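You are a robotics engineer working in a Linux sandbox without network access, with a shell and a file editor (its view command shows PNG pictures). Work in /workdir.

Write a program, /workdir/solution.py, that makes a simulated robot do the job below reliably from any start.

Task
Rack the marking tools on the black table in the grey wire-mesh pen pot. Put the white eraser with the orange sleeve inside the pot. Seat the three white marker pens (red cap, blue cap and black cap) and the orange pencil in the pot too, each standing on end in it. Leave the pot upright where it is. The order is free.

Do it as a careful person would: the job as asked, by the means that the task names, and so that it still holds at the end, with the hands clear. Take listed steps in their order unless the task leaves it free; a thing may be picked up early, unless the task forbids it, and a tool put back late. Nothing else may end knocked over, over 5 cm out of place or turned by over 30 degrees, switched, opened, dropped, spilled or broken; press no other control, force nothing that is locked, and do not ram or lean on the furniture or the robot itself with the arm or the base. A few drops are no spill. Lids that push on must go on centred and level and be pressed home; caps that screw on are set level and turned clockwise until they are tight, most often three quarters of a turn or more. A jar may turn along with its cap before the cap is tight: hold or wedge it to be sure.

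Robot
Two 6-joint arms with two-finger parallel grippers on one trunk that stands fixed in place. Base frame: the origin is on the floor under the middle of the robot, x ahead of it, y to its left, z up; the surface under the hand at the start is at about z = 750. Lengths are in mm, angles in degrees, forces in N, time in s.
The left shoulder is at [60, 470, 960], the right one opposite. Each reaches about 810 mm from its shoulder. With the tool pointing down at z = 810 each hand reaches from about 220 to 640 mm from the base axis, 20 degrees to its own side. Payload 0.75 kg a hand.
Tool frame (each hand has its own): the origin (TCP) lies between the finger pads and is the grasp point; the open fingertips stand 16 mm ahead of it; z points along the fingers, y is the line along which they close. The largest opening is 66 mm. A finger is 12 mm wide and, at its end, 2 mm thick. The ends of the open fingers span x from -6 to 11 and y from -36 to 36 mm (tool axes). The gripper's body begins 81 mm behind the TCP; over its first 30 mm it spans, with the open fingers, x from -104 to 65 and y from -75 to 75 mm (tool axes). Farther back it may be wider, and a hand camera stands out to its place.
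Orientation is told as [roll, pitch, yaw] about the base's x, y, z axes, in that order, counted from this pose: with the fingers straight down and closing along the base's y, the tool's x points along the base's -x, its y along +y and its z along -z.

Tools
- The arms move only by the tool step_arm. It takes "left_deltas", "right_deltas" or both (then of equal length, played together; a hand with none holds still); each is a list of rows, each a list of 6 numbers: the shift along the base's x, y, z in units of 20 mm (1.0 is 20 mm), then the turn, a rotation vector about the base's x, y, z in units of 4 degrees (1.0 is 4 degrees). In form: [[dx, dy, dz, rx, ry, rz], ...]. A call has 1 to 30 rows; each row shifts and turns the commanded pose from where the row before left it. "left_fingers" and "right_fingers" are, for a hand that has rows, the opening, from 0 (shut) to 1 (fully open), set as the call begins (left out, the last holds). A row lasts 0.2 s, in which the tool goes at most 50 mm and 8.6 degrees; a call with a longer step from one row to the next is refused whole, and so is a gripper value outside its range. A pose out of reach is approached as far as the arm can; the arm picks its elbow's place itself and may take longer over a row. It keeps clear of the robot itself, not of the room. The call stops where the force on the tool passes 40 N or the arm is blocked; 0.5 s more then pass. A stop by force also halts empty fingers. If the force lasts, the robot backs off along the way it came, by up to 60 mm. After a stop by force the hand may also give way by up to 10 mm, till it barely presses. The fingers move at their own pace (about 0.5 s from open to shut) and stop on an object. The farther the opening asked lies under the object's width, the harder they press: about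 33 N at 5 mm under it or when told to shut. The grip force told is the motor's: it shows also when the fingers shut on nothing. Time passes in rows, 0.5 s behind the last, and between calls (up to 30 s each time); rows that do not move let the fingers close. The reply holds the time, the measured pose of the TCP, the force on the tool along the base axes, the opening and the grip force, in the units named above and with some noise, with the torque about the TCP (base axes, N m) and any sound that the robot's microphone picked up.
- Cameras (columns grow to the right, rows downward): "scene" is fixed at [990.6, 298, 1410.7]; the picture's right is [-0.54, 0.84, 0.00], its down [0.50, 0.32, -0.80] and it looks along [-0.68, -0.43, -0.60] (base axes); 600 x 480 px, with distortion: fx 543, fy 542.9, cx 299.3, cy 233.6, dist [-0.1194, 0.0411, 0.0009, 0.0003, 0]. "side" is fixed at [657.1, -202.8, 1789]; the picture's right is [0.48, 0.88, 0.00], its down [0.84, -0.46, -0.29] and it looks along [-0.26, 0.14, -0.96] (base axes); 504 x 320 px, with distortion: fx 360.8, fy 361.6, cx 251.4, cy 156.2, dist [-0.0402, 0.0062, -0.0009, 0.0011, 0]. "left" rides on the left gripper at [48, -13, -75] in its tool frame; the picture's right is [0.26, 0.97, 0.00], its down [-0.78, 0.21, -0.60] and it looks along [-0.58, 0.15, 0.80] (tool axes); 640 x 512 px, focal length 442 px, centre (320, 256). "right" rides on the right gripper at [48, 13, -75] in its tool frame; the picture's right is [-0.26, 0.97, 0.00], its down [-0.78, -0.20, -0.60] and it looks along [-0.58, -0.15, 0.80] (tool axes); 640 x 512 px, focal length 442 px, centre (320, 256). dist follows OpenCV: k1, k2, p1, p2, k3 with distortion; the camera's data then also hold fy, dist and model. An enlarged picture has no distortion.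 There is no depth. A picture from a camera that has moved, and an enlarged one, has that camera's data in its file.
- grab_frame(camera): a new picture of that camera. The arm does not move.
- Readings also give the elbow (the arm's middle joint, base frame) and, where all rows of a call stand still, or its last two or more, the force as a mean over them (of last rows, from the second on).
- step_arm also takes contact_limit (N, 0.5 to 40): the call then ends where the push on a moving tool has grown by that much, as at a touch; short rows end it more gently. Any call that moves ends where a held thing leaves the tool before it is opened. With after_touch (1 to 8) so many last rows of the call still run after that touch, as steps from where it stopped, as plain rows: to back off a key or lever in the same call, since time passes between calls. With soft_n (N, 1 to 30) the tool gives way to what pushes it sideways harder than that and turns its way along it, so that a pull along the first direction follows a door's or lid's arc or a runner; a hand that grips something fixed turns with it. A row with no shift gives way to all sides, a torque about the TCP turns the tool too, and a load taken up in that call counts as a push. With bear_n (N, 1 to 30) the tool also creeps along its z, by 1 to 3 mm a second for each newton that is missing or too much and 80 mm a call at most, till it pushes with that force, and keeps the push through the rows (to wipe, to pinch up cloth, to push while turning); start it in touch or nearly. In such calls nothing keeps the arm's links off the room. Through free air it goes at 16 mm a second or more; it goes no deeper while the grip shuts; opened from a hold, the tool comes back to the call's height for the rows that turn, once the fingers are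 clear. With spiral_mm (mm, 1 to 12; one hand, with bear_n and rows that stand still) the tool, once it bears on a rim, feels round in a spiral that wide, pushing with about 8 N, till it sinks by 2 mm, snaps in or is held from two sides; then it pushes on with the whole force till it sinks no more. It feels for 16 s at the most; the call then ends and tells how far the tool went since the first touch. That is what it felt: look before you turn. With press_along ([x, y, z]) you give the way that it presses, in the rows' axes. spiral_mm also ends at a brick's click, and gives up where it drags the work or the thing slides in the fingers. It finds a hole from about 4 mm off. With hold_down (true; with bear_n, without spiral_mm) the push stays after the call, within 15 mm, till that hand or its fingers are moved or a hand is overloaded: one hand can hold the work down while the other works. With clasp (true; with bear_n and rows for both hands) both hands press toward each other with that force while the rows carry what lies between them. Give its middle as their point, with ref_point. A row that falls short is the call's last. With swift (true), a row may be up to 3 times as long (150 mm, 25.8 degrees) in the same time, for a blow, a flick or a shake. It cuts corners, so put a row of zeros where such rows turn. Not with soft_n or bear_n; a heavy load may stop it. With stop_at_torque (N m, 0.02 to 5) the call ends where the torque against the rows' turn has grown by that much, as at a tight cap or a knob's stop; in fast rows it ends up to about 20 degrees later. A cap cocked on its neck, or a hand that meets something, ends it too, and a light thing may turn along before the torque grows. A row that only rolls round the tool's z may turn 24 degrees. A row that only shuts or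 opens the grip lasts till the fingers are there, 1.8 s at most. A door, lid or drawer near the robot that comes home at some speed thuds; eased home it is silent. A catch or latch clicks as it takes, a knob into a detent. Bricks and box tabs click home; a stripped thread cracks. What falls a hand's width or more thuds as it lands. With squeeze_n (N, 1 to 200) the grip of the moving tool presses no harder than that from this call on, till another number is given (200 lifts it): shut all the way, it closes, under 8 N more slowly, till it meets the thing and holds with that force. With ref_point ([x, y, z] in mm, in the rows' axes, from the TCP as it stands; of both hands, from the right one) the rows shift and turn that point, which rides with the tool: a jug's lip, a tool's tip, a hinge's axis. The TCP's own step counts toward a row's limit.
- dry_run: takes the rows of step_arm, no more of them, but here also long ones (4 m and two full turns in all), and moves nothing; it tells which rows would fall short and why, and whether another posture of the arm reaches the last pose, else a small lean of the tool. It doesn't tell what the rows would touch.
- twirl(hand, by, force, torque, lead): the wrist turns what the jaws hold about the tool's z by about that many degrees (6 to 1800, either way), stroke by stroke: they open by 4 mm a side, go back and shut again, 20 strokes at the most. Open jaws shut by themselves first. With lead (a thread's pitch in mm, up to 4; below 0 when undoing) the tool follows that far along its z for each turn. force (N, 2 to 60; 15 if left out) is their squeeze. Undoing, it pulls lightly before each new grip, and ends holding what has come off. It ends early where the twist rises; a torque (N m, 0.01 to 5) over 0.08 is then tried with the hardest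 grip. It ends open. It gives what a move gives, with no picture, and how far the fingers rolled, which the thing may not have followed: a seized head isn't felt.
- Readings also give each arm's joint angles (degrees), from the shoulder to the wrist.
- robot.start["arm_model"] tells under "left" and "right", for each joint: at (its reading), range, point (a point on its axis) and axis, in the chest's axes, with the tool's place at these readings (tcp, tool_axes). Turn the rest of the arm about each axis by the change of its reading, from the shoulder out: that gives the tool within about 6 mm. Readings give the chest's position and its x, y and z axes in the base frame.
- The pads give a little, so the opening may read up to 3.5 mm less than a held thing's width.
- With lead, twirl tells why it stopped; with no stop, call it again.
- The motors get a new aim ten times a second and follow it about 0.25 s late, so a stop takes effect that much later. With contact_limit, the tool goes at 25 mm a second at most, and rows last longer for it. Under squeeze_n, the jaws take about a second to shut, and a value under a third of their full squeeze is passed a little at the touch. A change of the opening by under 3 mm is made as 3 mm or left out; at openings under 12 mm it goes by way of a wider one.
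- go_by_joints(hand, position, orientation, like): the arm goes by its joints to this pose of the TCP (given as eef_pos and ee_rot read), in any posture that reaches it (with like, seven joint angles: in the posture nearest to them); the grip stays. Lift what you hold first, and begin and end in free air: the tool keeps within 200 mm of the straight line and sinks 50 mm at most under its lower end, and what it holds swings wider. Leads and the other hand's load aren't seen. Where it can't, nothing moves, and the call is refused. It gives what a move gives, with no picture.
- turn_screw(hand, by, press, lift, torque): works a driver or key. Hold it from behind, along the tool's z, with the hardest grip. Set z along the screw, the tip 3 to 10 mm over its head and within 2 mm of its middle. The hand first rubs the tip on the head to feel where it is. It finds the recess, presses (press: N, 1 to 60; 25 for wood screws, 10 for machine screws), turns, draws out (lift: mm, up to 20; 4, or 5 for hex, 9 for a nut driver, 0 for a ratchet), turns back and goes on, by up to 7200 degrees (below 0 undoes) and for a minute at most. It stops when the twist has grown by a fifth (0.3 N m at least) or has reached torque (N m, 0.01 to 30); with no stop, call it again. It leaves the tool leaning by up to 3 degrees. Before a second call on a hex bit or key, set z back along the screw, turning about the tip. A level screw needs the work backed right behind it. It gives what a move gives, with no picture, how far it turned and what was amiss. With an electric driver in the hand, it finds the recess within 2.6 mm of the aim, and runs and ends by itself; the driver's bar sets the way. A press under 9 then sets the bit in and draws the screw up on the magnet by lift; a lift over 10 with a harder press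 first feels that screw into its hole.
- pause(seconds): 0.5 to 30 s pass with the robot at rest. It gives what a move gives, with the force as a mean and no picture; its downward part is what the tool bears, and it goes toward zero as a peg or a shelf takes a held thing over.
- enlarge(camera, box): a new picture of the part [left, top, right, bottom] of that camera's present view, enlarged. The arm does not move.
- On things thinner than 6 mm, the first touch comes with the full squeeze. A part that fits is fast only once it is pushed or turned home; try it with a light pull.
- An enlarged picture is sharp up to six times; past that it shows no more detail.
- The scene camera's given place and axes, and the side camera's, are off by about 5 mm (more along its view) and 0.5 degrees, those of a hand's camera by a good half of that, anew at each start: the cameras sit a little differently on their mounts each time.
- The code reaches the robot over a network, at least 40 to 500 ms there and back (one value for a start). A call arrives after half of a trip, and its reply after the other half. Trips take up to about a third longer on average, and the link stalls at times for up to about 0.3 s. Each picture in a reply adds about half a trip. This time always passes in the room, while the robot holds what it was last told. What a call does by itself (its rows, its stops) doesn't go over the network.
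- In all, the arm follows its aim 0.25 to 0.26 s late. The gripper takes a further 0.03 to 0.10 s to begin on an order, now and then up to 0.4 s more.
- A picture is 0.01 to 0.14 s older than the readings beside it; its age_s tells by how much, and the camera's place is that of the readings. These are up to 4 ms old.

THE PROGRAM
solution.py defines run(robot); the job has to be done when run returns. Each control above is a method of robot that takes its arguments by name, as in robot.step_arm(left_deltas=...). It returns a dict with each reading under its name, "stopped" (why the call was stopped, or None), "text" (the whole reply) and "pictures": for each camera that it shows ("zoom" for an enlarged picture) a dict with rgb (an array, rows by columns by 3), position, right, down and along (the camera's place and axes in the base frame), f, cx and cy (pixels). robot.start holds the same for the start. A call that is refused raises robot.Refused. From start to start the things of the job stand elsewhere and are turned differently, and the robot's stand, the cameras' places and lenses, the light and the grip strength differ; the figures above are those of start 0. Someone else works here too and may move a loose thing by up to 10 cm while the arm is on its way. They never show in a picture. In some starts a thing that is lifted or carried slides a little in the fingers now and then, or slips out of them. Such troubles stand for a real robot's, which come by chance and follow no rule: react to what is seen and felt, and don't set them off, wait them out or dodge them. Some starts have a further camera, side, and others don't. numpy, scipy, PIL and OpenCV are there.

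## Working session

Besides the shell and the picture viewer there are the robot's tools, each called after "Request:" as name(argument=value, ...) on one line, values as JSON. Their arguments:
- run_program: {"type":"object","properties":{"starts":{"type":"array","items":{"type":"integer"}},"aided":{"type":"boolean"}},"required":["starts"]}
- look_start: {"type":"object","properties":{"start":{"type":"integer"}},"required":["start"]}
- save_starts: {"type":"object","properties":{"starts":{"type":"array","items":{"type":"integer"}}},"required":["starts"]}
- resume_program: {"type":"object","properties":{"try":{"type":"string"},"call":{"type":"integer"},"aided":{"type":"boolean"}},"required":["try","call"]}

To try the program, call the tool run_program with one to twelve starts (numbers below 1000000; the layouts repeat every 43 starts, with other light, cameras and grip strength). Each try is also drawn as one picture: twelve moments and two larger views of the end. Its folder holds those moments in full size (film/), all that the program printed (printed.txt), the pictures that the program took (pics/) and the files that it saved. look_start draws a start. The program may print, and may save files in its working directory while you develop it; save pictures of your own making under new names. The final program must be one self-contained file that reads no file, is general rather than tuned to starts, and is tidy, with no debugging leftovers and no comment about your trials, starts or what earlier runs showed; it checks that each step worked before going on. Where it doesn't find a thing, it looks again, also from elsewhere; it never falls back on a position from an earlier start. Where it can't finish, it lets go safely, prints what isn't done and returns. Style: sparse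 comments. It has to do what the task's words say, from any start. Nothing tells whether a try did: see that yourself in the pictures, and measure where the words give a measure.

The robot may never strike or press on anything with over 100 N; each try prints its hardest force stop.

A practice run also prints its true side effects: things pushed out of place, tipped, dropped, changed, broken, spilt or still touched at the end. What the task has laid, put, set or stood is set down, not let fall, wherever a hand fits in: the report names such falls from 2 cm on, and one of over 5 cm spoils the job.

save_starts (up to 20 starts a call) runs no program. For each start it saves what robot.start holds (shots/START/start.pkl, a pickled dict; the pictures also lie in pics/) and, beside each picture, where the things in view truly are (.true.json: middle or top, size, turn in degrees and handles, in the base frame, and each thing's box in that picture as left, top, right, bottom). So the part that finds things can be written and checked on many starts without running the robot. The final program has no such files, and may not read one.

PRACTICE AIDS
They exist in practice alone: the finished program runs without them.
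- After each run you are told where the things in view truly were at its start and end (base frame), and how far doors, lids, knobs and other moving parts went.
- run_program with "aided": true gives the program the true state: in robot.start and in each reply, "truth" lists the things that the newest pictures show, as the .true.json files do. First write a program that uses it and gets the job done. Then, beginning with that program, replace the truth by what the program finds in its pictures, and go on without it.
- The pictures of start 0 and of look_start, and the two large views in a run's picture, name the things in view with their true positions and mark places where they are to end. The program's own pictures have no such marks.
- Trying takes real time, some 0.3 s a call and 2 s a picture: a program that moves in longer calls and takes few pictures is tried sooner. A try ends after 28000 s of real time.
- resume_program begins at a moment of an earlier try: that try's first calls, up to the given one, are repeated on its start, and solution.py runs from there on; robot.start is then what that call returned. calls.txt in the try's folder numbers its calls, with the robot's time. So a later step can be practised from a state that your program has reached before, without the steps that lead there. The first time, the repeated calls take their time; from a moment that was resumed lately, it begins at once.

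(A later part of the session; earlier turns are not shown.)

```bash
cd /workdir/dev && cat j_job.py
```

```text
# ---------------------------------------------------------------- the job

ORDER = ["eraser", "red marker", "blue marker", "black marker", "pencil"]
ATTEMPTS = 14
FALLBACKS = {"pot": ("pot", "stand", "lay"), "stand": ("stand", "lay"), "lay": ("lay", "stand"),
             "regrip": ("lay", "pot")}


def nearer_hand(point):
    return min(HANDS, key=lambda hand: norm(SHOULDER[hand] - point))


class Job:
    def __init__(self, robot):
        self.robot, self.belief = robot, Belief()
        self.arms = Arms(robot, self.belief)
        self.eyes = Eyes(robot, self.belief, self.arms)
        self.racked, self.unconfirmed, self.last_held = self.eyes.racked, set(), {}
        self.parked = {hand: self.eyes.parking(hand) for hand in HANDS}
        self.calibrated, self.waiting, self.exit, self.goal = set(), set(), {}, {}
        self.failed, self.bumps = ({name: [] for name in TOOLS} for _ in range(2))
        self.relays, self.attempts, self.put_off, self.doubts = (dict.fromkeys(TOOLS, 0) for _ in range(4))
        self.pot_missed = 0

    def held(self, hand):
        return next((name for name, holder in self.belief.holder.items() if holder == hand), None)

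    def slipped(self, hand, name):
        return self.arms.opening[hand] < 0.45 * grip_width(name, self.belief.own_pose(name))

    def planner(self, name):
        return Planner(self.eyes, name, self.bumps[name], self.doubts[name] > 0)

    def travel(self, hand, goal, opening=None):
        if goal is None:
            raise Setback(f"the {hand} arm can't get there")
        arms, name = self.arms, self.held(hand)
        carried = placed(SHAPES[name].balls, self.belief.own_pose(name)) if name else None
        for slowness in (1, 1.5, 2.5, 4):
            lift = route(self.belief, hand, goal, Room(self.belief, [name]), carried)
            stopped = arms.swing(hand, goal, lift, slowness, opening)
            if not stopped or "force" not in stopped:
                break
        if stopped:
            raise Setback(f"the {hand} arm stopped: {stopped}")
        if hand in arms.adrift or np.abs(goal - self.belief.q[hand]).max() > rad(1.8):
            self.attempt(arms.jump, hand, solve(hand, arms.command[hand]))

    def park(self, *hands):
        for hand in hands:
            if np.abs(self.belief.q[hand] - self.parked[hand]).max() > rad(6):
                self.travel(hand, self.parked[hand])

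    def look_at(self, hand, target, azimuth, tilt, distance, **wishes):
        q = viewpoint(self.belief, hand, target, azimuth, rad(tilt), distance, **wishes)
        self.travel(hand, q, FULL_OPENING)

    def use(self, hand):
        """Clears the other arm away; the first time, looks from several sides to learn how this one truly stands."""
        belief = self.belief
        self.park(*(other for other in HANDS if other != hand))
        if hand in self.calibrated or "pot" not in belief.base:
            return
        handy = SHOULDER[hand] + vec(330, -200 * SIDE[hand], 0)
        places = [belief.pose(name).p for name in belief.base if name not in self.racked]
        target = np.mean(sorted(places, key=lambda place: norm(place - handy))[:2] + [belief.pose("pot").p], 0)
        outward = heading(target - SHOULDER[hand])
        for turn, tilt, distance, rolled in ((0, 10, 380, False), (60, 20, 300, False), (-60, 20, 300, False),
                                             (-50, 40, 330, True), (50, 40, 330, True)):
            q = viewpoint(belief, hand, target, outward + rad(turn), rad(tilt), distance, rolled)
            if q is not None:
                self.travel(hand, q, FULL_OPENING)
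                self.eyes.observe(self.eyes.view(hand))
        self.calibrated.add(hand)

    def missing(self):
        return [name for name in SHAPES if name not in self.belief.base]

    def survey(self):
        self.park(*HANDS)
        views = [self.eyes.view(camera) for camera in self.eyes.fixed]
        for view in views if self.belief.base else ():
            self.eyes.observe(view)
        self.eyes.discover(views, self.missing())
        self.eyes.map_table(views[0])
        return views

    def sweep(self, name):
        """Searches the table closer up: with the fixed cameras, then with those of the empty hands."""
        belief, eyes = self.belief, self.eyes
        spots = [vec(x, y, TABLE) for y in (0, 230, -230, 440, -440) for x in (330, 520, 700)]
        for camera in sorted(eyes.fixed, reverse=True):
            for spot in spots:
                view = name not in belief.base and eyes.view(camera, spot, 190)
                if view:
                    eyes.discover([view], self.missing(), spot, 130, 2)
        for spot in sorted(spots, key=lambda spot: spot[1] < 0):
            hand = "left" if spot[1] >= 0 else "right"
            if name not in belief.base and not self.held(hand):
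                self.use(hand)
                self.look_at(hand, spot, heading(spot - SHOULDER[hand]), 10, 380)
                eyes.discover([eyes.view(hand)], self.missing(), spot, 220, 4)

    def find(self, name):
        """Looks for a thing on the table and, if it left the fingers near the pot, in there or upright beside it."""
        belief = self.belief
        self.survey()
        last = self.last_held.get(name)
        if name not in belief.base and last and norm((last.p - belief.pose("pot").p)[:2]) < 200:
            hand = nearer_hand(belief.pose("pot").p)
            self.use(hand)
            self.rack(hand, name, last)
            if name not in belief.base and name != "eraser":
                spot = vec(*ends(name, last)[0][:2], TABLE + 60)
                self.look_at(hand, spot, heading(spot - SHOULDER[hand]), 25, 320)
                self.eyes.discover_upright(self.eyes.views(spot, 160, hand), name, spot)
        if name not in belief.base:
            self.sweep(name)
        if name not in belief.base and last and inside(name, last, belief.pose("pot").p, 6):
            belief.put(name, last, LOOSE)
            self.racked.append(name)
            self.unconfirmed.add(name)
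        if name not in belief.base:
            self.eyes.ruled_out[name].clear()
            self.waiting.add(name)
            for other in TOOLS if name == "pot" else [name]:
                self.attempts[other] += ATTEMPTS // 4
            raise Setback(f"the {name} can't be found")

    def look_over(self, hand, name, azimuth):
        """Makes sure from above where a thing lies."""
        belief, eyes = self.belief, self.eyes
        self.use(hand)
        for turn, distance in ((0, 240), (60, 320)):
            pose = belief.pose(name)
            self.look_at(hand, pose.p, azimuth + rad(turn), 10, distance, watched=pose(SHAPES[name].balls[::2, :3]))
            if name in eyes.observe(eyes.view(hand), hunt=name):
                eyes.sightings[name].append(belief.pose(name).p)
                return
        eyes.lose(name)
        raise Setback(f"the {name} isn't where it was")

    def approach(self, name):
        """Chooses a hand and a grasp that still fit after a near look."""
        for _ in range(4):
            planned = self.belief.pose(name)
            hand, grasp = self.planner(name).grasp(self.failed[name], self.relays[name])
            hand = hand or nearer_hand(planned.p)
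            self.look_over(hand, name, heading(-grasp.tool(planned).R[:, 0] if grasp else planned.p - SHOULDER[hand]))
            if not differs(self.belief.pose(name), planned, 7, 6):
                if grasp:
                    return hand, grasp
                self.waiting.add(name)
                self.put_off[name] += 1
                if self.put_off[name] % 3 == 0:
                    self.eyes.lose(name, for_good=True)
                raise Setback(f"there is no way to take the {name} now")
        raise Setback(f"the {name} keeps moving")

    def pick(self, hand, grasp):
        belief, arms, name = self.belief, self.arms, grasp.name
        planned = belief.pose(name)

        def tool(height):
            return grasp.tool(belief.pose(name)).moved(height * UP)

        self.travel(hand, belief.joints(hand, tool(60)), grasp.opening)
        self.exit[hand] = tool(60)
        self.failed[name].append(tool(0))
        for height, within in ((60, 6), (18, 2.5)):
            arms.go(hand, tool(height), within)
            seen = self.eyes.confirm(hand, name)
            if not seen or differs(belief.pose(name), planned, 10, 10):
                if not seen:
                    self.eyes.lose(name)
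                raise Setback(f"the {name} isn't where it was")
        arms.go(hand, tool(10), 2.0, pace=5)
        if on_end(planned):
            arms.go(hand, tool(0), 2.5, pace=3)
        else:
            arms.touch_down(hand, tool(0))
        if belief.tool(hand).p[2] > tool(5).p[2]:
            raise Setback(f"the fingers don't get down beside the {name}")
        if not -5 < arms.grip(hand, 0) - grasp.width < 5:
            arms.grip(hand, max(grasp.opening, arms.opening[hand] + 8))
            if sum(norm(other.p - planned.p) < 90 for other in self.failed[name]) >= 3:
                self.failed[name].clear()
                self.eyes.lose(name, for_good=True)
            raise Setback(f"the fingers missed the {name}")
        belief.put(name, squared(grasp.grip), HELD, hand)
        self.goal[name] = grasp.goal
        self.failed[name].pop()
        arms.go(hand, belief.tool(hand).moved(20 * UP), 20, pace=5)
        self.leave(hand)

    def leave(self, hand):
        """Goes back up the way the hand came down."""
        if hand in self.exit:
            self.arms.go(hand, self.exit[hand], 15, pace=8)
            del self.exit[hand]

    def inspect(self, hand, name):
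        """Looks at the held thing and its surroundings from all cameras; returns what they confirm."""
        belief = self.belief
        if self.slipped(hand, name):
            raise Setback(f"the {name} has slipped out")
        about, pot = belief.pose(name).p, belief.pose("pot").p
        over_pot = norm((about - pot)[:2]) < 100
        if over_pot:
            belief.loosen("pot", on_table("pot", 0.7, 0))
        views = self.eyes.views((about + pot + 50 * UP) / 2 if over_pot else about, 140, hand)
        seen = self.eyes.check_grip(views, name)
        for other in self.racked if over_pot else ():
            self.eyes.check_racked(views, other)
        return seen

    def choose_placing(self, hand, name):
        planner, options = self.planner(name), []
        for goal in FALLBACKS[self.goal[name]]:
            if goal != "stand" or name == "eraser":
                options.append(planner.placing(hand, self.belief.own_pose(name), goal))
                if options[-1].cost < 9 + self.attempts[name]:
                    break
        best = min(options, key=lambda placing: placing.cost)
        if best.pose is None:
            raise Setback(f"there is no place for the {name}")
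        return best

    def deliver(self, hand, name):
        """Takes a held thing to the pot, or to a place on the table from which it is better taken."""
        belief = self.belief
        self.inspect(hand, name)
        vouched = False
        for _ in range(5):
            placing, grip, pot = self.choose_placing(hand, name), belief.own_pose(name), belief.pose("pot").p
            top = 60 if placing.goal != "pot" else 120 if name == "eraser" else 150
            contents = {other: belief.pose(other) for other in self.racked}
            self.travel(hand, belief.joints(hand, placing.tool(grip, top)))
            seen = self.inspect(hand, name)
            if placing.goal == "pot" and "pot" not in seen and not vouched:
                self.hunt_pot(name)
                vouched = True
                continue
            if placing.goal == "pot" and self.in_doubt(name, name in seen):
                continue
            shift = (belief.pose("pot").p - pot) * (1, 1, 0)
            stirred = any(differs(belief.pose(other), pose.moved(shift), 5, 8) for other, pose in contents.items())
            if norm(shift) < 6 and not stirred and not differs(belief.own_pose(name), grip, 6, 7):
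                placing.pose = placing.pose.moved(shift * (placing.goal == "pot"))
                return self.lower(hand, name, placing, top)
        raise Setback(f"the {name} or the pot doesn't keep still")

    def in_doubt(self, name, seen):
        """Whether the grip is too unsure for the pot; a better view is then sought, and failing that a new grip."""
        before = self.doubts[name]
        if before > 2 or seen and (before or self.eyes.foot_doubt(name) < 2.2):
            return False
        self.doubts[name] += 1
        if before == 1:
            self.goal[name] = "regrip"
        return True

    def hunt_pot(self, held):
        """Looks for the pot with the arms out of the way; if that fails twice, the held thing is to be laid down."""
        self.park(*HANDS)
        views = [self.eyes.view(camera) for camera in self.eyes.fixed]
        if not self.eyes.see_pot(views):
            self.eyes.discover(views, ["pot"])
            self.pot_missed += 1
            if self.pot_missed > 1:
                self.goal[held] = "lay"
            raise Setback("the pot isn't where it was")

    def looks_into_pot(self, hand):
        """Looks down from one side after another, and yields the views of each look that shows the pot."""
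        for turn in (0, 70, -70):
            middle = self.belief.pose("pot").p + 70 * UP
            self.look_at(hand, middle, heading(middle - SHOULDER[hand]) + rad(turn), 15, 260)
            views = self.eyes.views(middle, 100, hand)
            if self.eyes.see_pot(views):
                self.pot_missed = 0
                yield views

    def watch(self, hand, name, placing):
        """Checks on the way down that the thing and the pot have kept their places."""
        belief = self.belief
        grip, pot = belief.own_pose(name), belief.pose("pot").p
        belief.loosen(name, HELD / 9)
        if name not in self.eyes.observe(self.eyes.view(hand)):
            self.inspect(hand, name)
        shift = (belief.pose("pot").p - pot) * (1, 1, 0)
        if norm(shift) > 6 or differs(belief.own_pose(name), grip, 8, 8):
            raise Setback(f"the {name} or the pot has shifted")
        placing.pose = placing.pose.moved(shift)

    def lower(self, hand, name, placing, top):
        belief, arms = self.belief, self.arms

        def tool(height):
            return placing.tool(belief.own_pose(name), height)

        self.exit[hand] = tool(top)
        for height in [h for h in (top - 8, 110, 82, 45, 12) if h < top - 5]:
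            foot = foot_of(name, belief.own_pose(name))[0]
            miss = arms.go(hand, tool(height), 2.0, (foot, PINCH), 8)
            if miss > 5 or miss > 2 and arms.borne[hand] > BEARING:
                self.bumps[name].append((*(belief.tool(hand)(foot) - 5 * UP), 5))
                raise Setback(f"something is in the way of the {name}")
            if height in (110, 45) and placing.goal == "pot":
                self.watch(hand, name, placing)
        arms.go(hand, tool(-1.5), 20, pace=3)
        pose = self.last_held[name] = belief.pose(name)
        arms.grip(hand, max(grip_width(name, belief.own_pose(name)) + (5 if name == "eraser" else 8), 15))
        if placing.goal == "pot":
            belief.put(name, pose, LOOSE)
            belief.loosen("pot", on_table("pot", 1.5, 0))
        else:
            self.eyes.lay(name, pose, 4)
            self.relays[name] += placing.goal == "lay"
        arms.go(hand, belief.tool(hand).moved(placing.way * 25), 20, pace=4)
        self.leave(hand)
        if placing.goal == "pot":
            self.rack(hand, name, pose)

    def rack(self, hand, name, pose):
        """Looks into the pot, notes how everything in it stands, and counts this thing as racked if it is there."""
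        belief, eyes, seen = self.belief, self.eyes, set()
        belief.put(name, pose, LOOSE)
        self.racked.append(name)
        try:
            for views in self.looks_into_pot(hand):
                for other in self.racked:
                    afresh = other == name or other in self.unconfirmed
                    if other not in seen and eyes.check_racked(views, other, afresh) > SEEN_IN_POT:
                        seen.add(other)
                self.unconfirmed -= seen
                if name in seen:
                    break
        finally:
            if name not in seen:
                belief.drop(self.racked.pop())

    def recover(self):
        """Brings the hands back into free air and notes what has been lost."""
        self.belief.loosen("pot", on_table("pot", 2.5, 0))
        for hand in HANDS:
            self.arms.rest(hand)
            name = self.held(hand)
            if name and self.slipped(hand, name):
                self.last_held[name] = self.belief.pose(name)
                self.belief.drop(name)
            self.leave(hand)

    def start_afresh(self):
        """Forgets how the arms truly stand and where exactly the things lie."""
        belief = self.belief
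        self.park(*HANDS)
        belief.forget_arms()
        self.calibrated.clear()
        for name in TOOLS:
            if name in belief.base and name not in self.racked:
                self.eyes.lay(name, belief.pose(name))
        self.eyes.see_pot(self.survey())

    def let_go(self, hand, name):
        """Lays down a thing that can't be racked."""
        self.goal[name] = "lay"
        for _ in range(2):
            if self.held(hand) and not self.attempt(self.deliver, hand, name):
                self.attempt(self.recover)
        if self.held(hand):
            tool = self.exit[hand] = self.belief.tool(hand)
            balls = np.vstack([placed(finger_points(20), tool), *self.eyes.shapes([name])])
            self.attempt(self.arms.go, hand, tool.moved(UP * (TABLE - (balls[:, 2] - balls[:, 3]).min())), 20)
            self.arms.grip(hand, self.arms.opening[hand] + 10)
            self.belief.drop(name)
            self.leave(hand)

    def advance(self, name):
        """One pick and one placing that bring a thing nearer to the pot."""
        if self.pot_missed > 1 and "pot" in self.belief.base and not any(self.belief.holder.values()):
            hand = nearer_hand(self.belief.pose("pot").p)
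            self.use(hand)
            if not any(self.looks_into_pot(hand)):
                self.belief.drop("pot")
        for needed in ("pot", name):
            if needed not in self.belief.base:
                self.find(needed)
        if name not in self.racked:
            if not self.belief.holder[name]:
                self.pick(*self.approach(name))
            self.deliver(self.belief.holder[name], name)
            self.waiting.clear()

    def begin(self):
        for hand in HANDS:
            self.attempt(self.arms.jump, hand, self.parked[hand])
        for view in self.survey():
            self.eyes.observe(view, [name for name in TOOLS if name in self.belief.base])
            self.eyes.remember(view)

    def take_stock(self):
        """With the hands clear, makes sure that nothing counted as racked lies on the table."""
        belief, eyes = self.belief, self.eyes
        self.park(*HANDS)
        for name in eyes.strays(eyes.view("scene")):
            if eyes.check_racked(eyes.views(belief.pose("pot").p + 70 * UP, 100), name) < 0.45:
                self.racked.remove(name)
                belief.drop(name)

    def attempt(self, step, *arguments):
        try:
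            step(*arguments)
        except (Setback, self.robot.Refused, ArithmeticError, ValueError, cv2.error) as trouble:
            print(trouble)
            return False
        return True

    def next_thing(self):
        left = [name for name in ORDER if name not in self.racked and self.attempts[name] < ATTEMPTS]
        return min(left, key=lambda name: (not self.belief.holder.get(name), name in self.waiting), default=None)

    def run(self):
        self.attempt(self.begin)
        setbacks = 0
        while self.next_thing():
            name = self.next_thing()
            self.attempts[name] += 1
            setbacks = 0 if self.attempt(self.advance, name) else setbacks + 1
            if setbacks:
                self.attempt(self.recover)
            if setbacks and setbacks % 3 == 0 and "pot" in self.belief.base and not any(self.belief.holder.values()):
                self.attempt(self.start_afresh)
            if self.belief.holder.get(name) and self.attempts[name] >= ATTEMPTS:
                self.attempt(self.let_go, self.belief.holder[name], name)
            if not self.next_thing() and "pot" in self.belief.base:
                self.attempt(self.take_stock)
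        if "pot" not in self.belief.base:
            print("Not done: the pot can't be found standing upright, so nothing is known to be racked in it.")
            return
        for name in ORDER:
            if name not in self.racked:
                print(f"Not done: the {name} isn't in the pot.")
            elif name in self.unconfirmed:
                print(f"The {name} was let go in the pot, but couldn't be seen there.")


def run(robot):
    Job(robot).run()
```

Request:
run_program(starts=[887459,732099,588311,945926,459899,625239,739471,105694,881265,742757,776630,345851])

```text
start 887459: the program ran to its end; ended at 677 s after 371 calls; force stops 0; side effects: none; picture: runs/030_start887459/film.png
truly, at the start (base frame, mm): eraser middle [482.0, -11.0, 756.0], turned -5.0 degrees; pen pot middle [573.0, 90.0, 799.0], turned -107.0 degrees; marker pen middle [540.0, 286.0, 759.0], turned -56.0 degrees; marker pen middle [276.0, 299.0, 759.0], turned -137.0 degrees; marker pen middle [351.0, -230.0, 759.0], turned 24.0 degrees; orange pencil middle [373.0, 79.0, 753.0], turned -40.0 degrees; white tailor's chalk middle [300.0, -109.0, 753.0], turned -90.0 degrees
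truly, at the end (base frame, mm): eraser middle [588.0, 83.0, 785.0], turned 126.0 degrees; pen pot middle [573.0, 90.0, 799.0], turned -107.0 degrees; marker pen middle [594.0, 108.0, 821.0], turned -5.0 degrees; marker pen middle [574.0, 72.0, 821.0], turned -5.0 degrees; marker pen middle [565.0, 108.0, 821.0], turned -4.0 degrees; orange pencil middle [551.0, 83.0, 815.0], turned 4.0 degrees
cpu 117 calls 371 pictures 125 attempts {'eraser': 2, 'pencil': 3, 're

start 732099: the program ran to its end; ended at 699 s after 340 calls; force stops 0; side effects: none; picture: runs/030_start732099/film.png
truly, at the start (base frame, mm): eraser middle [505.0, -91.0, 756.0], turned -133.0 degrees; pen pot middle [529.0, 111.0, 799.0], turned 92.0 degrees; marker pen middle [587.0, 240.0, 759.0], turned -20.0 degrees; marker pen middle [352.0, 368.0, 759.0], turned 111.0 degrees; marker pen middle [452.0, -188.0, 759.0], turned -149.0 degrees; orange pencil middle [374.0, 82.0, 753.0], turned -150.0 degrees; white tailor's chalk middle [335.0, -100.0, 753.0], turned -90.0 degrees
truly, at the end (base frame, mm): eraser middle [535.0, 94.0, 785.0], turned 83.0 degrees; pen pot middle [527.0, 111.0, 799.0], turned 92.0 degrees; marker pen middle [549.0, 110.0, 821.0], turned -99.0 degrees; marker pen middle [535.0, 129.0, 821.0], turned -72.0 degrees; marker pen middle [507.0, 99.0, 821.0], turned 71.0 degrees; orange pencil middle [499.0, 115.0, 818.0], turned -177.0 degrees
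cpu 107 calls 340 pictures 117 attempts {'eraser': 3, 'pencil': 1, 're

start 588311: the program ran to its end; ended at 573 s after 312 calls; force stops 0; side effects: none; picture: runs/030_start588311/film.png
truly, at the start (base frame, mm): eraser middle [504.0, -201.0, 756.0], turned 49.0 degrees; pen pot middle [484.0, 72.0, 799.0], turned -63.0 degrees; marker pen middle [602.0, 208.0, 759.0], turned 113.0 degrees; marker pen middle [406.0, 292.0, 759.0], turned 141.0 degrees; marker pen middle [428.0, -249.0, 759.0], turned -98.0 degrees; orange pencil middle [296.0, -51.0, 753.0], turned 172.0 degrees; white tailor's chalk middle [300.0, -166.0, 753.0], turned -90.0 degrees
truly, at the end (base frame, mm): eraser middle [489.0, 56.0, 785.0], turned 151.0 degrees; pen pot middle [484.0, 72.0, 799.0], turned -63.0 degrees; marker pen middle [507.0, 73.0, 821.0], turned -10.0 degrees; marker pen middle [491.0, 92.0, 821.0], turned -20.0 degrees; marker pen middle [468.0, 66.0, 821.0], turned 35.0 degrees; orange pencil middle [463.0, 86.0, 816.0], turned -7.0 degrees; white tailor's chalk middle [300.0, -166.0, 753.0], turned -90.0 degrees
cpu 105 calls 312 pictures 110 attempts {'eraser': 3, 'pencil': 1, 're

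start 945926: the program ran to its end; ended at 719 s after 384 calls; force stops 0; side effects: none; picture: runs/030_start945926/film.png
truly, at the start (base frame, mm): eraser middle [546.0, 49.0, 756.0], turned 2.0 degrees; pen pot middle [398.0, 105.0, 799.0], turned -177.0 degrees; marker pen middle [564.0, 326.0, 759.0], turned 149.0 degrees; marker pen middle [337.0, 368.0, 759.0], turned -119.0 degrees; marker pen middle [438.0, -59.0, 759.0], turned -172.0 degrees; orange pencil middle [272.0, 147.0, 753.0], turned -11.0 degrees; white tailor's chalk middle [250.0, 20.0, 753.0], turned -90.0 degrees; small card sheet middle [657.0, -155.0, 750.0], its own corners [[525.0, -30.0, 750.0], [584.0, -321.0, 750.0], [790.0, -279.0, 751.0], [730.0, 12.0, 750.0]], 100% lying open
truly, at the end (base frame, mm): eraser middle [395.0, 95.0, 785.0], turned 19.0 degrees; pen pot middle [399.0, 105.0, 799.0], turned -177.0 degrees; marker pen middle [419.0, 91.0, 821.0], turned -11.0 degrees; marker pen middle [422.0, 115.0, 821.0], turned -82.0 degrees; marker pen middle [395.0, 127.0, 821.0], turned 85.0 degrees; orange pencil middle [374.0, 108.0, 817.0], turned -14.0 degrees; narrow cloth offcut middle [615.0, -329.0, 751.0], its own corners [[544.0, -275.0, 751.0], [599.0, -378.0, 752.0], [682.0, -349.0, 750.0], [684.0, -295.0, 762.0]], 100% lying open
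the black marker isn't where it was | cpu 130 calls 384 pictures 133 attempts {'eraser': 3, 'pencil': 2, 're

start 459899: the program ran to its end; ended at 630 s after 349 calls; force stops 0; side effects: none; picture: runs/030_start459899/film.png
truly, at the start (base frame, mm): eraser middle [420.0, -127.0, 756.0], turned -152.0 degrees; pen pot middle [500.0, 35.0, 799.0], turned -54.0 degrees; marker pen middle [601.0, 77.0, 759.0], turned 72.0 degrees; marker pen middle [441.0, 196.0, 759.0], turned -124.0 degrees; marker pen middle [417.0, -251.0, 759.0], turned 135.0 degrees; orange pencil middle [387.0, 31.0, 753.0], turned -130.0 degrees; white tailor's chalk middle [350.0, -146.0, 753.0], turned -90.0 degrees
truly, at the end (base frame, mm): eraser middle [498.0, 34.0, 765.0], turned -130.0 degrees; pen pot middle [500.0, 36.0, 799.0], turned -54.0 degrees; marker pen middle [517.0, 22.0, 821.0], turned 13.0 degrees; marker pen middle [496.0, 61.0, 821.0], turned -19.0 degrees; marker pen middle [480.0, 40.0, 821.0], turned 37.0 degrees; orange pencil middle [488.0, 23.0, 810.0], turned 154.0 degrees; white tailor's chalk middle [350.0, -146.0, 753.0], turned -90.0 degrees
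cpu 129 calls 349 pictures 122 attempts {'eraser': 3, 'pencil': 1, 're

start 625239: the program ran to its end; ended at 624 s after 303 calls; force stops 0; side effects: none; picture: runs/030_start625239/film.png
truly, at the start (base frame, mm): eraser middle [537.0, -352.0, 756.0], turned 154.0 degrees; pen pot middle [500.0, -124.0, 799.0], turned -90.0 degrees; marker pen middle [587.0, 99.0, 759.0], turned 98.0 degrees; marker pen middle [423.0, -25.0, 759.0], turned -12.0 degrees; marker pen middle [421.0, -214.0, 759.0], turned -84.0 degrees; orange pencil middle [328.0, -264.0, 753.0], turned 163.0 degrees; white tailor's chalk middle [350.0, -324.0, 753.0], turned -90.0 degrees
truly, at the end (base frame, mm): eraser middle [511.0, -119.0, 785.0], turned -47.0 degrees; pen pot middle [502.0, -124.0, 799.0], turned -89.0 degrees; marker pen middle [496.0, -101.0, 821.0], turned -70.0 degrees; marker pen middle [522.0, -136.0, 821.0], turned 66.0 degrees; marker pen middle [485.0, -124.0, 821.0], turned 77.0 degrees; orange pencil middle [501.0, -150.0, 816.0], turned 66.0 degrees; white tailor's chalk middle [350.0, -324.0, 753.0], turned -90.0 degrees
the eraser isn't where it was | cpu 114 calls 303 pictures 105 attempts {'eraser': 3, 'pencil': 1, 're

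start 739471: the program ran to its end; ended at 691 s after 368 calls; force stops 0; side effects: none; picture: runs/030_start739471/film.png
truly, at the start (base frame, mm): eraser middle [585.0, -126.0, 756.0], turned 102.0 degrees; pen pot middle [500.0, -124.0, 799.0], turned -90.0 degrees; marker pen middle [499.0, 140.0, 759.0], turned -84.0 degrees; marker pen middle [400.0, -8.0, 759.0], turned 166.0 degrees; marker pen middle [492.0, -416.0, 759.0], turned 19.0 degrees; orange pencil middle [360.0, -92.0, 753.0], turned 20.0 degrees; white tailor's chalk middle [350.0, -324.0, 753.0], turned -90.0 degrees
truly, at the end (base frame, mm): eraser middle [503.0, -123.0, 785.0], turned 112.0 degrees; pen pot middle [499.0, -124.0, 799.0], turned -90.0 degrees; marker pen middle [500.0, -101.0, 821.0], turned -81.0 degrees; marker pen middle [514.0, -145.0, 821.0], turned 3.0 degrees; marker pen middle [489.0, -145.0, 821.0], turned -6.0 degrees; orange pencil middle [483.0, -118.0, 809.0], turned -102.0 degrees; white tailor's chalk middle [350.0, -324.0, 753.0], turned -90.0 degrees
[41] TEXT ['stopped in row 2 (right hand): the held thing left the too | the right arm stopped: stopped in row 2 (right hand): the held thing l | cpu 112 calls 368 pictures 124 attempts {'eraser': 4, 'pencil': 1, 're

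start 105694: the program ran to its end; ended at 619 s after 337 calls; force stops 0; side effects: none; picture: runs/030_start105694/film.png
truly, at the start (base frame, mm): eraser middle [585.0, -126.0, 756.0], turned 102.0 degrees; pen pot middle [500.0, -124.0, 799.0], turned -90.0 degrees; marker pen middle [499.0, 140.0, 759.0], turned -84.0 degrees; marker pen middle [400.0, -8.0, 759.0], turned 167.0 degrees; marker pen middle [492.0, -416.0, 759.0], turned 19.0 degrees; orange pencil middle [360.0, -92.0, 753.0], turned 20.0 degrees; white tailor's chalk middle [350.0, -324.0, 753.0], turned -90.0 degrees
truly, at the end (base frame, mm): eraser middle [510.0, -118.0, 785.0], turned 121.0 degrees; pen pot middle [502.0, -123.0, 799.0], turned -90.0 degrees; marker pen middle [496.0, -98.0, 821.0], turned -35.0 degrees; marker pen middle [523.0, -135.0, 821.0], turned 79.0 degrees; marker pen middle [491.0, -140.0, 821.0], turned -24.0 degrees; orange pencil middle [476.0, -119.0, 817.0], turned -4.0 degrees; white tailor's chalk middle [350.0, -324.0, 753.0], turned -90.0 degrees
cpu 102 calls 337 pictures 111 attempts {'eraser': 3, 'pencil': 1, 're

start 881265: the program ran to its end; ended at 696 s after 363 calls; force stops 0; side effects: none; picture: runs/030_start881265/film.png
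truly, at the start (base frame, mm): eraser middle [488.0, -127.0, 756.0], turned -162.0 degrees; pen pot middle [519.0, 162.0, 799.0], turned -10.0 degrees; marker pen middle [632.0, 258.0, 759.0], turned -23.0 degrees; marker pen middle [252.0, 142.0, 759.0], turned -101.0 degrees; marker pen middle [464.0, -232.0, 759.0], turned -136.0 degrees; orange pencil middle [339.0, -11.0, 753.0], turned 114.0 degrees; white tailor's chalk middle [300.0, -129.0, 753.0], turned -90.0 degrees
truly, at the end (base frame, mm): eraser middle [527.0, 153.0, 785.0], turned 31.0 degrees; pen pot middle [518.0, 162.0, 799.0], turned -9.0 degrees; marker pen middle [543.0, 165.0, 821.0], turned -123.0 degrees; marker pen middle [519.0, 178.0, 821.0], turned -6.0 degrees; marker pen middle [520.0, 144.0, 820.0], turned 155.0 degrees; orange pencil middle [507.0, 160.0, 807.0], turned 94.0 degrees; white tailor's chalk middle [300.0, -129.0, 753.0], turned -90.0 degrees
something is in the way of the black marker | cpu 127 calls 363 pictures 123 attempts {'eraser': 3, 'pencil': 1, 're

start 742757: the program ran to its end; ended at 519 s after 277 calls; force stops 0; side effects: none; picture: runs/030_start742757/film.png
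truly, at the start (base frame, mm): eraser middle [493.0, -52.0, 756.0], turned 73.0 degrees; pen pot middle [580.0, 186.0, 799.0], turned 9.0 degrees; marker pen middle [501.0, 277.0, 759.0], turned 175.0 degrees; marker pen middle [278.0, 375.0, 759.0], turned 104.0 degrees; marker pen middle [332.0, 67.0, 759.0], turned 16.0 degrees; orange pencil middle [340.0, 150.0, 753.0], turned 17.0 degrees; white tailor's chalk middle [300.0, -1.0, 753.0], turned -90.0 degrees
truly, at the end (base frame, mm): eraser middle [596.0, 184.0, 785.0], turned -158.0 degrees; pen pot middle [580.0, 186.0, 799.0], turned 9.0 degrees; marker pen middle [584.0, 163.0, 821.0], turned -74.0 degrees; marker pen middle [592.0, 206.0, 821.0], turned -95.0 degrees; marker pen middle [557.0, 183.0, 821.0], turned -55.0 degrees; orange pencil middle [562.0, 202.0, 816.0], turned -31.0 degrees
cpu 109 calls 277 pictures 104 attempts {'eraser': 2, 'pencil': 1, 're

start 776630: the program ran to its end; ended at 644 s after 313 calls; force stops 0; side effects: none; picture: runs/030_start776630/film.png
truly, at the start (base frame, mm): eraser middle [383.0, 111.0, 756.0], turned -160.0 degrees; pen pot middle [532.0, 161.0, 799.0], turned 104.0 degrees; marker pen middle [414.0, 331.0, 759.0], turned -91.0 degrees; marker pen middle [281.0, 327.0, 759.0], turned -84.0 degrees; marker pen middle [403.0, -124.0, 759.0], turned -112.0 degrees; orange pencil middle [373.0, 196.0, 753.0], turned -143.0 degrees; narrow cloth offcut middle [615.0, -379.0, 751.0], its own corners [[545.0, -325.0, 751.0], [599.0, -428.0, 752.0], [682.0, -399.0, 750.0], [684.0, -345.0, 762.0]], 100% lying open; curl of ravelled yarn middle [652.0, -353.0, 755.0], its own corners [[653.0, -341.0, 753.0], [639.0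, -354.0, 751.0], [648.0, -364.0, 755.0], [670.0, -355.0, 760.0]], 100% lying open; frayed cloth sliver middle [659.0, -332.0, 756.0], its own corners [[646.0, -319.0, 751.0], [666.0, -350.0, 762.0], [668.0, -344.0, 761.0], [655.0, -321.0, 753.0]], 100% lying open; large cloth offcut middle [715.0, -427.0, 754.0], its own corners [[669.0, -345.0, 761.0], [630.0, -450.0, 753.0], [783.0, -536.0, 752.0], [792.0, -390.0, 751.0]], 100% lying open; white tailor's chalk middle [250.0, -39.0, 753.0], turned -90.0 degrees
truly, at the end (base frame, mm): eraser middle [543.0, 160.0, 785.0], turned 104.0 degrees; pen pot middle [536.0, 164.0, 799.0], turned 104.0 degrees; marker pen middle [558.0, 176.0, 821.0], turned -65.0 degrees; marker pen middle [532.0, 142.0, 821.0], turned -11.0 degrees; marker pen middle [527.0, 182.0, 821.0], turned -56.0 degrees; orange pencil middle [510.0, 164.0, 817.0], turned -177.0 degrees
cpu 97 calls 313 pictures 105 attempts {'eraser': 2, 'pencil': 1, 'red

start 345851: the program ran to its end; ended at 644 s after 348 calls; force stops 0; side effects: none; picture: runs/030_start345851/film.png
truly, at the start (base frame, mm): eraser middle [503.0, 48.0, 756.0], turned 143.0 degrees; pen pot middle [486.0, 239.0, 799.0], turned 14.0 degrees; marker pen middle [543.0, 408.0, 759.0], turned -88.0 degrees; marker pen middle [397.0, 365.0, 759.0], turned 147.0 degrees; marker pen middle [383.0, -48.0, 759.0], turned 88.0 degrees; orange pencil middle [267.0, 274.0, 753.0], turned -127.0 degrees; narrow cloth offcut middle [665.0, -279.0, 751.0], its own corners [[595.0, -225.0, 751.0], [649.0, -328.0, 752.0], [732.0, -299.0, 750.0], [734.0, -245.0, 762.0]], 100% lying open
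truly, at the end (base frame, mm): eraser middle [492.0, 245.0, 785.0], turned 16.0 degrees; pen pot middle [487.0, 239.0, 799.0], turned 13.0 degrees; marker pen middle [513.0, 231.0, 821.0], turned -111.0 degrees; marker pen middle [494.0, 215.0, 821.0], turned -5.0 degrees; marker pen middle [473.0, 255.0, 821.0], turned -115.0 degrees; orange pencil middle [461.0, 233.0, 817.0], turned 1.0 degrees
the eraser isn't where it was | cpu 122 calls 348 pictures 130 attempts {'eraser': 4, 'pencil': 1, 're
```

```bash
cd /workdir/dev && for r in ../runs/030_*; do echo "$(basename $r): $(cat $r/printed.txt | tr '\n' '|' | cut -c1-330)"; done; cat z_debug.py | head -120
```

```text
030_start105694: cpu 102 calls 337 pictures 111 attempts {'eraser': 3, 'pencil': 1, 're|
030_start345851: the eraser isn't where it was | cpu 122 calls 348 pictures 130 attempts {'eraser': 4, 'pencil': 1, 're|
030_start459899: cpu 129 calls 349 pictures 122 attempts {'eraser': 3, 'pencil': 1, 're|
030_start588311: cpu 105 calls 312 pictures 110 attempts {'eraser': 3, 'pencil': 1, 're|
030_start625239: the eraser isn't where it was | cpu 114 calls 303 pictures 105 attempts {'eraser': 3, 'pencil': 1, 're|
030_start732099: cpu 107 calls 340 pictures 117 attempts {'eraser': 3, 'pencil': 1, 're|
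030_start739471: [41] TEXT ['stopped in row 2 (right hand): the held thing left the too | the right arm stopped: stopped in row 2 (right hand): the held thing l | cpu 112 calls 368 pictures 124 attempts {'eraser': 4, 'pencil': 1, 're|
030_start742757: cpu 109 calls 277 pictures 104 attempts {'eraser': 2, 'pencil': 1, 're|
030_start776630: cpu 97 calls 313 pictures 105 attempts {'eraser': 2, 'pencil': 1, 'red|
030_start881265: something is in the way of the black marker | cpu 127 calls 363 pictures 123 attempts {'eraser': 3, 'pencil': 1, 're|
030_start887459: cpu 117 calls 371 pictures 125 attempts {'eraser': 2, 'pencil': 3, 're|
030_start945926: the black marker isn't where it was | cpu 130 calls 384 pictures 133 attempts {'eraser': 3, 'pencil': 2, 're|


import sys, pickle, copy, time, traceback
np.set_printoptions(precision=1, suppress=True, linewidth=220, legacy='1.25')
import builtins, io
OUT = io.StringIO()
def print(*a):
    if a and isinstance(a[0], (ArithmeticError, ValueError, cv2.error)): builtins.print(traceback.format_exc(), file=OUT)
    builtins.print(*a, file=OUT)
KIND = {'pot': 'pen pot', 'eraser': 'eraser', 'pencil': 'orange pencil'}
class Spy:
    def __init__(s, robot):
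        s.robot, s.start, s.Refused = robot, robot.start, robot.Refused
        s.n, s.t, s.truth, s.pic, s.log, s.npic = 0, 0, robot.start.get('truth', []), None, [], 0
    def __getattr__(s, name):
        def call(**k):
            o = getattr(s.robot, name)(**k); s.n += 1; s.t = o.get('t', s.t); s.truth = o.get('truth', s.truth)
            if o.get('pictures'):
                (c, p), = list(o['pictures'].items())[:1]; s.npic += 1; s.pic = (s.n, c, {a: b for a, b in p.items() if a != 'rgb'})
            if o.get('stopped'): print(f'[{s.n}] STOP', o['stopped'])
            extra = [l for l in o['text'].split('\n') if any(w in l.lower() for w in ('sound', 'thud', 'click', 'heard', 'slid', 'left the', 'reach'))]
            if extra: print(f'[{s.n}] TEXT', extra)
            if 'left_eef_pos' in o: s.last = o
            return o
        return call
def true_of(spy, name, pose):
    c = [t for t in spy.truth if t['name'] == KIND.get(name, 'marker pen')]
    mid = pose.p + (49 * UP if name == 'pot' else 0)
    return min(c, key=lambda t: norm(t['centre'] - mid)) if c else None
def tell(spy, belief, name, P=None):
    P = P or belief.pose(name); t = true_of(spy, name, P)
    if t is None: return f'{name[:3]}@{P.p.round()}' + (f' lean {math.degrees(math.acos(min(1, abs(P.R[2, 0])))):.0f}' if abs(P.R[2, 0]) > .1 else '')
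    e = P.p + (49 * UP if name == 'pot' else 0) - t['centre']
    s = f'{name[:3]}{e}'
    if name != 'pot' and (t.get('tilt') or abs(P.R[2, 0]) > .1):
        a = P.R[:, 0] * np.sign(P.R[2, 0]); s += f' az{math.degrees(heading(a)):.0f} el{math.degrees(math.asin(min(1, a[2]))):.0f} (T yaw{t.get("yaw"):.0f} tilt{t.get("tilt")} z{t.get("foot_top_z")[0]:.0f})'
    return s
def plain(o):
    if isinstance(o, Pose): return ('pose', o.p.copy(), o.R.copy())
    if isinstance(o, dict): return {k: plain(v) for k, v in o.items()}
    return copy.deepcopy(o)
def run(robot):
    spy = Spy(robot); G = globals()
    if 'prepare' in G: prepare(spy)
    job = Job(spy); B = job.belief
    def hook(obj, name, after=None, before=None):
        f = obj[name] if isinstance(obj, dict) else getattr(obj, name)
        def g(*a, **k):
            if before: before(*a, **k)
            r = f(*a, **k)
            if after: after(r, *a, **k)
            return r
        if isinstance(obj, dict): obj[name] = g
        else: setattr(obj, name, g)
    def snap(r, camera, *a, **k):
        if r is not None:
            r.call = spy.pic[0]
            spy.log.append(dict(pic=spy.pic, npic=spy.npic, camera=camera, belief=plain({k: getattr(B, k) for k in ('x', 'P', 'base', 'holder', 'q', 'mount')}),
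                                opening=dict(job.arms.opening), truth=spy.truth, racked=list(job.racked), facing=dict(job.eyes.facing)))
    hook(job.eyes, 'view', snap)
    def seen(r, view, *a, **k):
        if a and a[0] and (a[0] == ["eraser"] or "eraser" not in a[0]) and sys._getframe(2).f_code.co_name == "observe": return
        print(f'[{view.call}] t={spy.t:.0f} {view.camera}:', '; '.join(tell(spy, B, n) + f' m{Trace(view, n, B.pose(n)).match():.2f}' for n in sorted(r)))
    hook(job.eyes, 'observe', seen)
    hook(job.eyes, 'discover', lambda r, views, names, *a: print(f'[{views[0].call}] discover', '; '.join(tell(spy, B, n) if n in B.base else n + ' NOT FOUND' for n in names)))
    def pursued(r, views, name, guesses, *a, **k):
        print(f'[{views[0].call}] pursue n={len(guesses)} score {r[0]:.2f}', tell(spy, B, name, r[1]), 'moved', (r[1].p - guesses[0].p), f'{math.degrees(norm(turn_between(r[1].R[:, 0], guesses[0].R[:, 0]))):.0f}deg',
              ' '.join(f'{v.camera[:2]}:{Trace(v, name, r[1]).match():.2f}/{Trace(v, name, r[1]).in_sight():.1f}' for v in views))
    hook(G, 'pursue', pursued)
    hook(job.arms, 'go', lambda r, hand, goal, *a, **k: print(f'[{spy.n}] go {goal.p.round()} miss {r:.1f} off {B.tool(hand).p - goal.p} w {job.arms.opening[hand]} F {spy.last.get(hand + "_ft_force")}'))
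    hook(job.arms, 'touch_down', lambda r, hand, goal: print(f'[{spy.n}] touch {B.tool(hand).p[2] - goal.p[2]:.1f} Fz {job.arms.borne[hand]}'))
    hook(job.arms, 'grip', lambda r, hand, w: print(f'[{spy.n}] grip {w:.0f} -> {r} tool {B.tool(hand).p} lowest {placed(finger_points(r), B.tool(hand))[:, 2].min():.1f}'))
    hook(job, 'travel', lambda r, hand, goal, *a, **k: print(f'[{spy.n}] travel {hand} {np.degrees(goal).round()} err {np.degrees(np.abs(B.q[hand] - goal)).max():.1f}'))
    hook(job, 'advance', before=lambda name, *a: print('=====', name))
    hook(job, 'recover', before=lambda: print('!!!!! RECOVER', spy.n))
    def grasped(r, self, *a):
        hand, g = r
        if not g: return print('plan none')
        T = g.tool(B.pose(g.name))
        print(f'plan {hand} cost {g.cost:.1f} {g.goal} slant {math.degrees(slant_of(g.name, g.grip)):.0f} tool {T.p.round()} az {math.degrees(heading(-T.R[:, 0])):.0f} cpu {time.process_time() - t0:.0f}')
    hook(Planner, 'grasp', grasped)
    def lowering(hand, name, P, top):
        f, t = ends(name, P.pose); o = B.pose('pot').p + 4 * UP if P.goal == 'pot' else 0
        print(f'lower {P.goal} cost {P.cost:.1f} foot {f - o} top {t - o} az {math.degrees(heading(P.tool(B.own_pose(name)).R[:, 2])):.0f}')
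    hook(job, 'lower', before=lowering)
    def reviewed(r, hand, *a):
        tp = true_of(spy, 'pot', B.pose('pot'))
        for t in spy.truth if tp else ():
            d = np.array(t['centre'], float) - tp['centre']
            if norm(d[:2]) < 60: print('   TRUE', t['name'], d if t is not tp else t['centre'], 'yaw', t['yaw'], 'tilt', t['tilt'], t['foot_top_z'])
    hook(job, 'rack', reviewed); hook(job.eyes, 'strays', lambda r, v: print('strays', r))
    moves = []
    hook(job.arms, 'send', lambda r, hand, tools, *a, **k: moves.append((spy.n, hand, [solve(hand, t) for t in tools], B.q[hand].copy(), r, job.held(hand), spy.last.get(hand + '_ft_force'))))
    hook(job.arms, 'jump', lambda r, hand, q: (moves.append((spy.n, hand, [q], B.q[hand].copy(), 'jump', None, None)), print(f'[{spy.n}] jump', hand)))
    hook(job.eyes, 'lay', lambda r, name, pose, *a: print('lay', name, pose.p))
    if 'extra' in G: extra(job, spy, hook)
    t0 = time.process_time()
    try: job.run()
    except Exception: print(traceback.format_exc())
    print('cpu', round(time.process_time() - t0), 'calls', spy.n, 'pictures', len(spy.log), 'attempts', job.attempts)
    for h in HANDS: k = B.x[B.slot[h]]; print(h, np.degrees(k[:6]), k[6:9], k[15:18], 'sd', np.sqrt(np.diag(B.P))[B.slot[h]][15:18])
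    for c in job.eyes.fixed: k = B.x[B.slot[c]]; print(c, k[:3], np.degrees(k[3:]))
    open('dbg.txt', 'w').write(OUT.getvalue())
    builtins.print(' | '.join(l[:70] for l in OUT.getvalue().split('\n') if l.startswith(('the ', 'there ', 'something', 'Not ', 'The ', 'Traceback', 'cpu')) or 'TEXT' in l)[-700:])
    pickle.dump(spy.log, open('log.pkl', 'wb')); pickle.dump(moves, open('moves.pkl', 'wb'))
```

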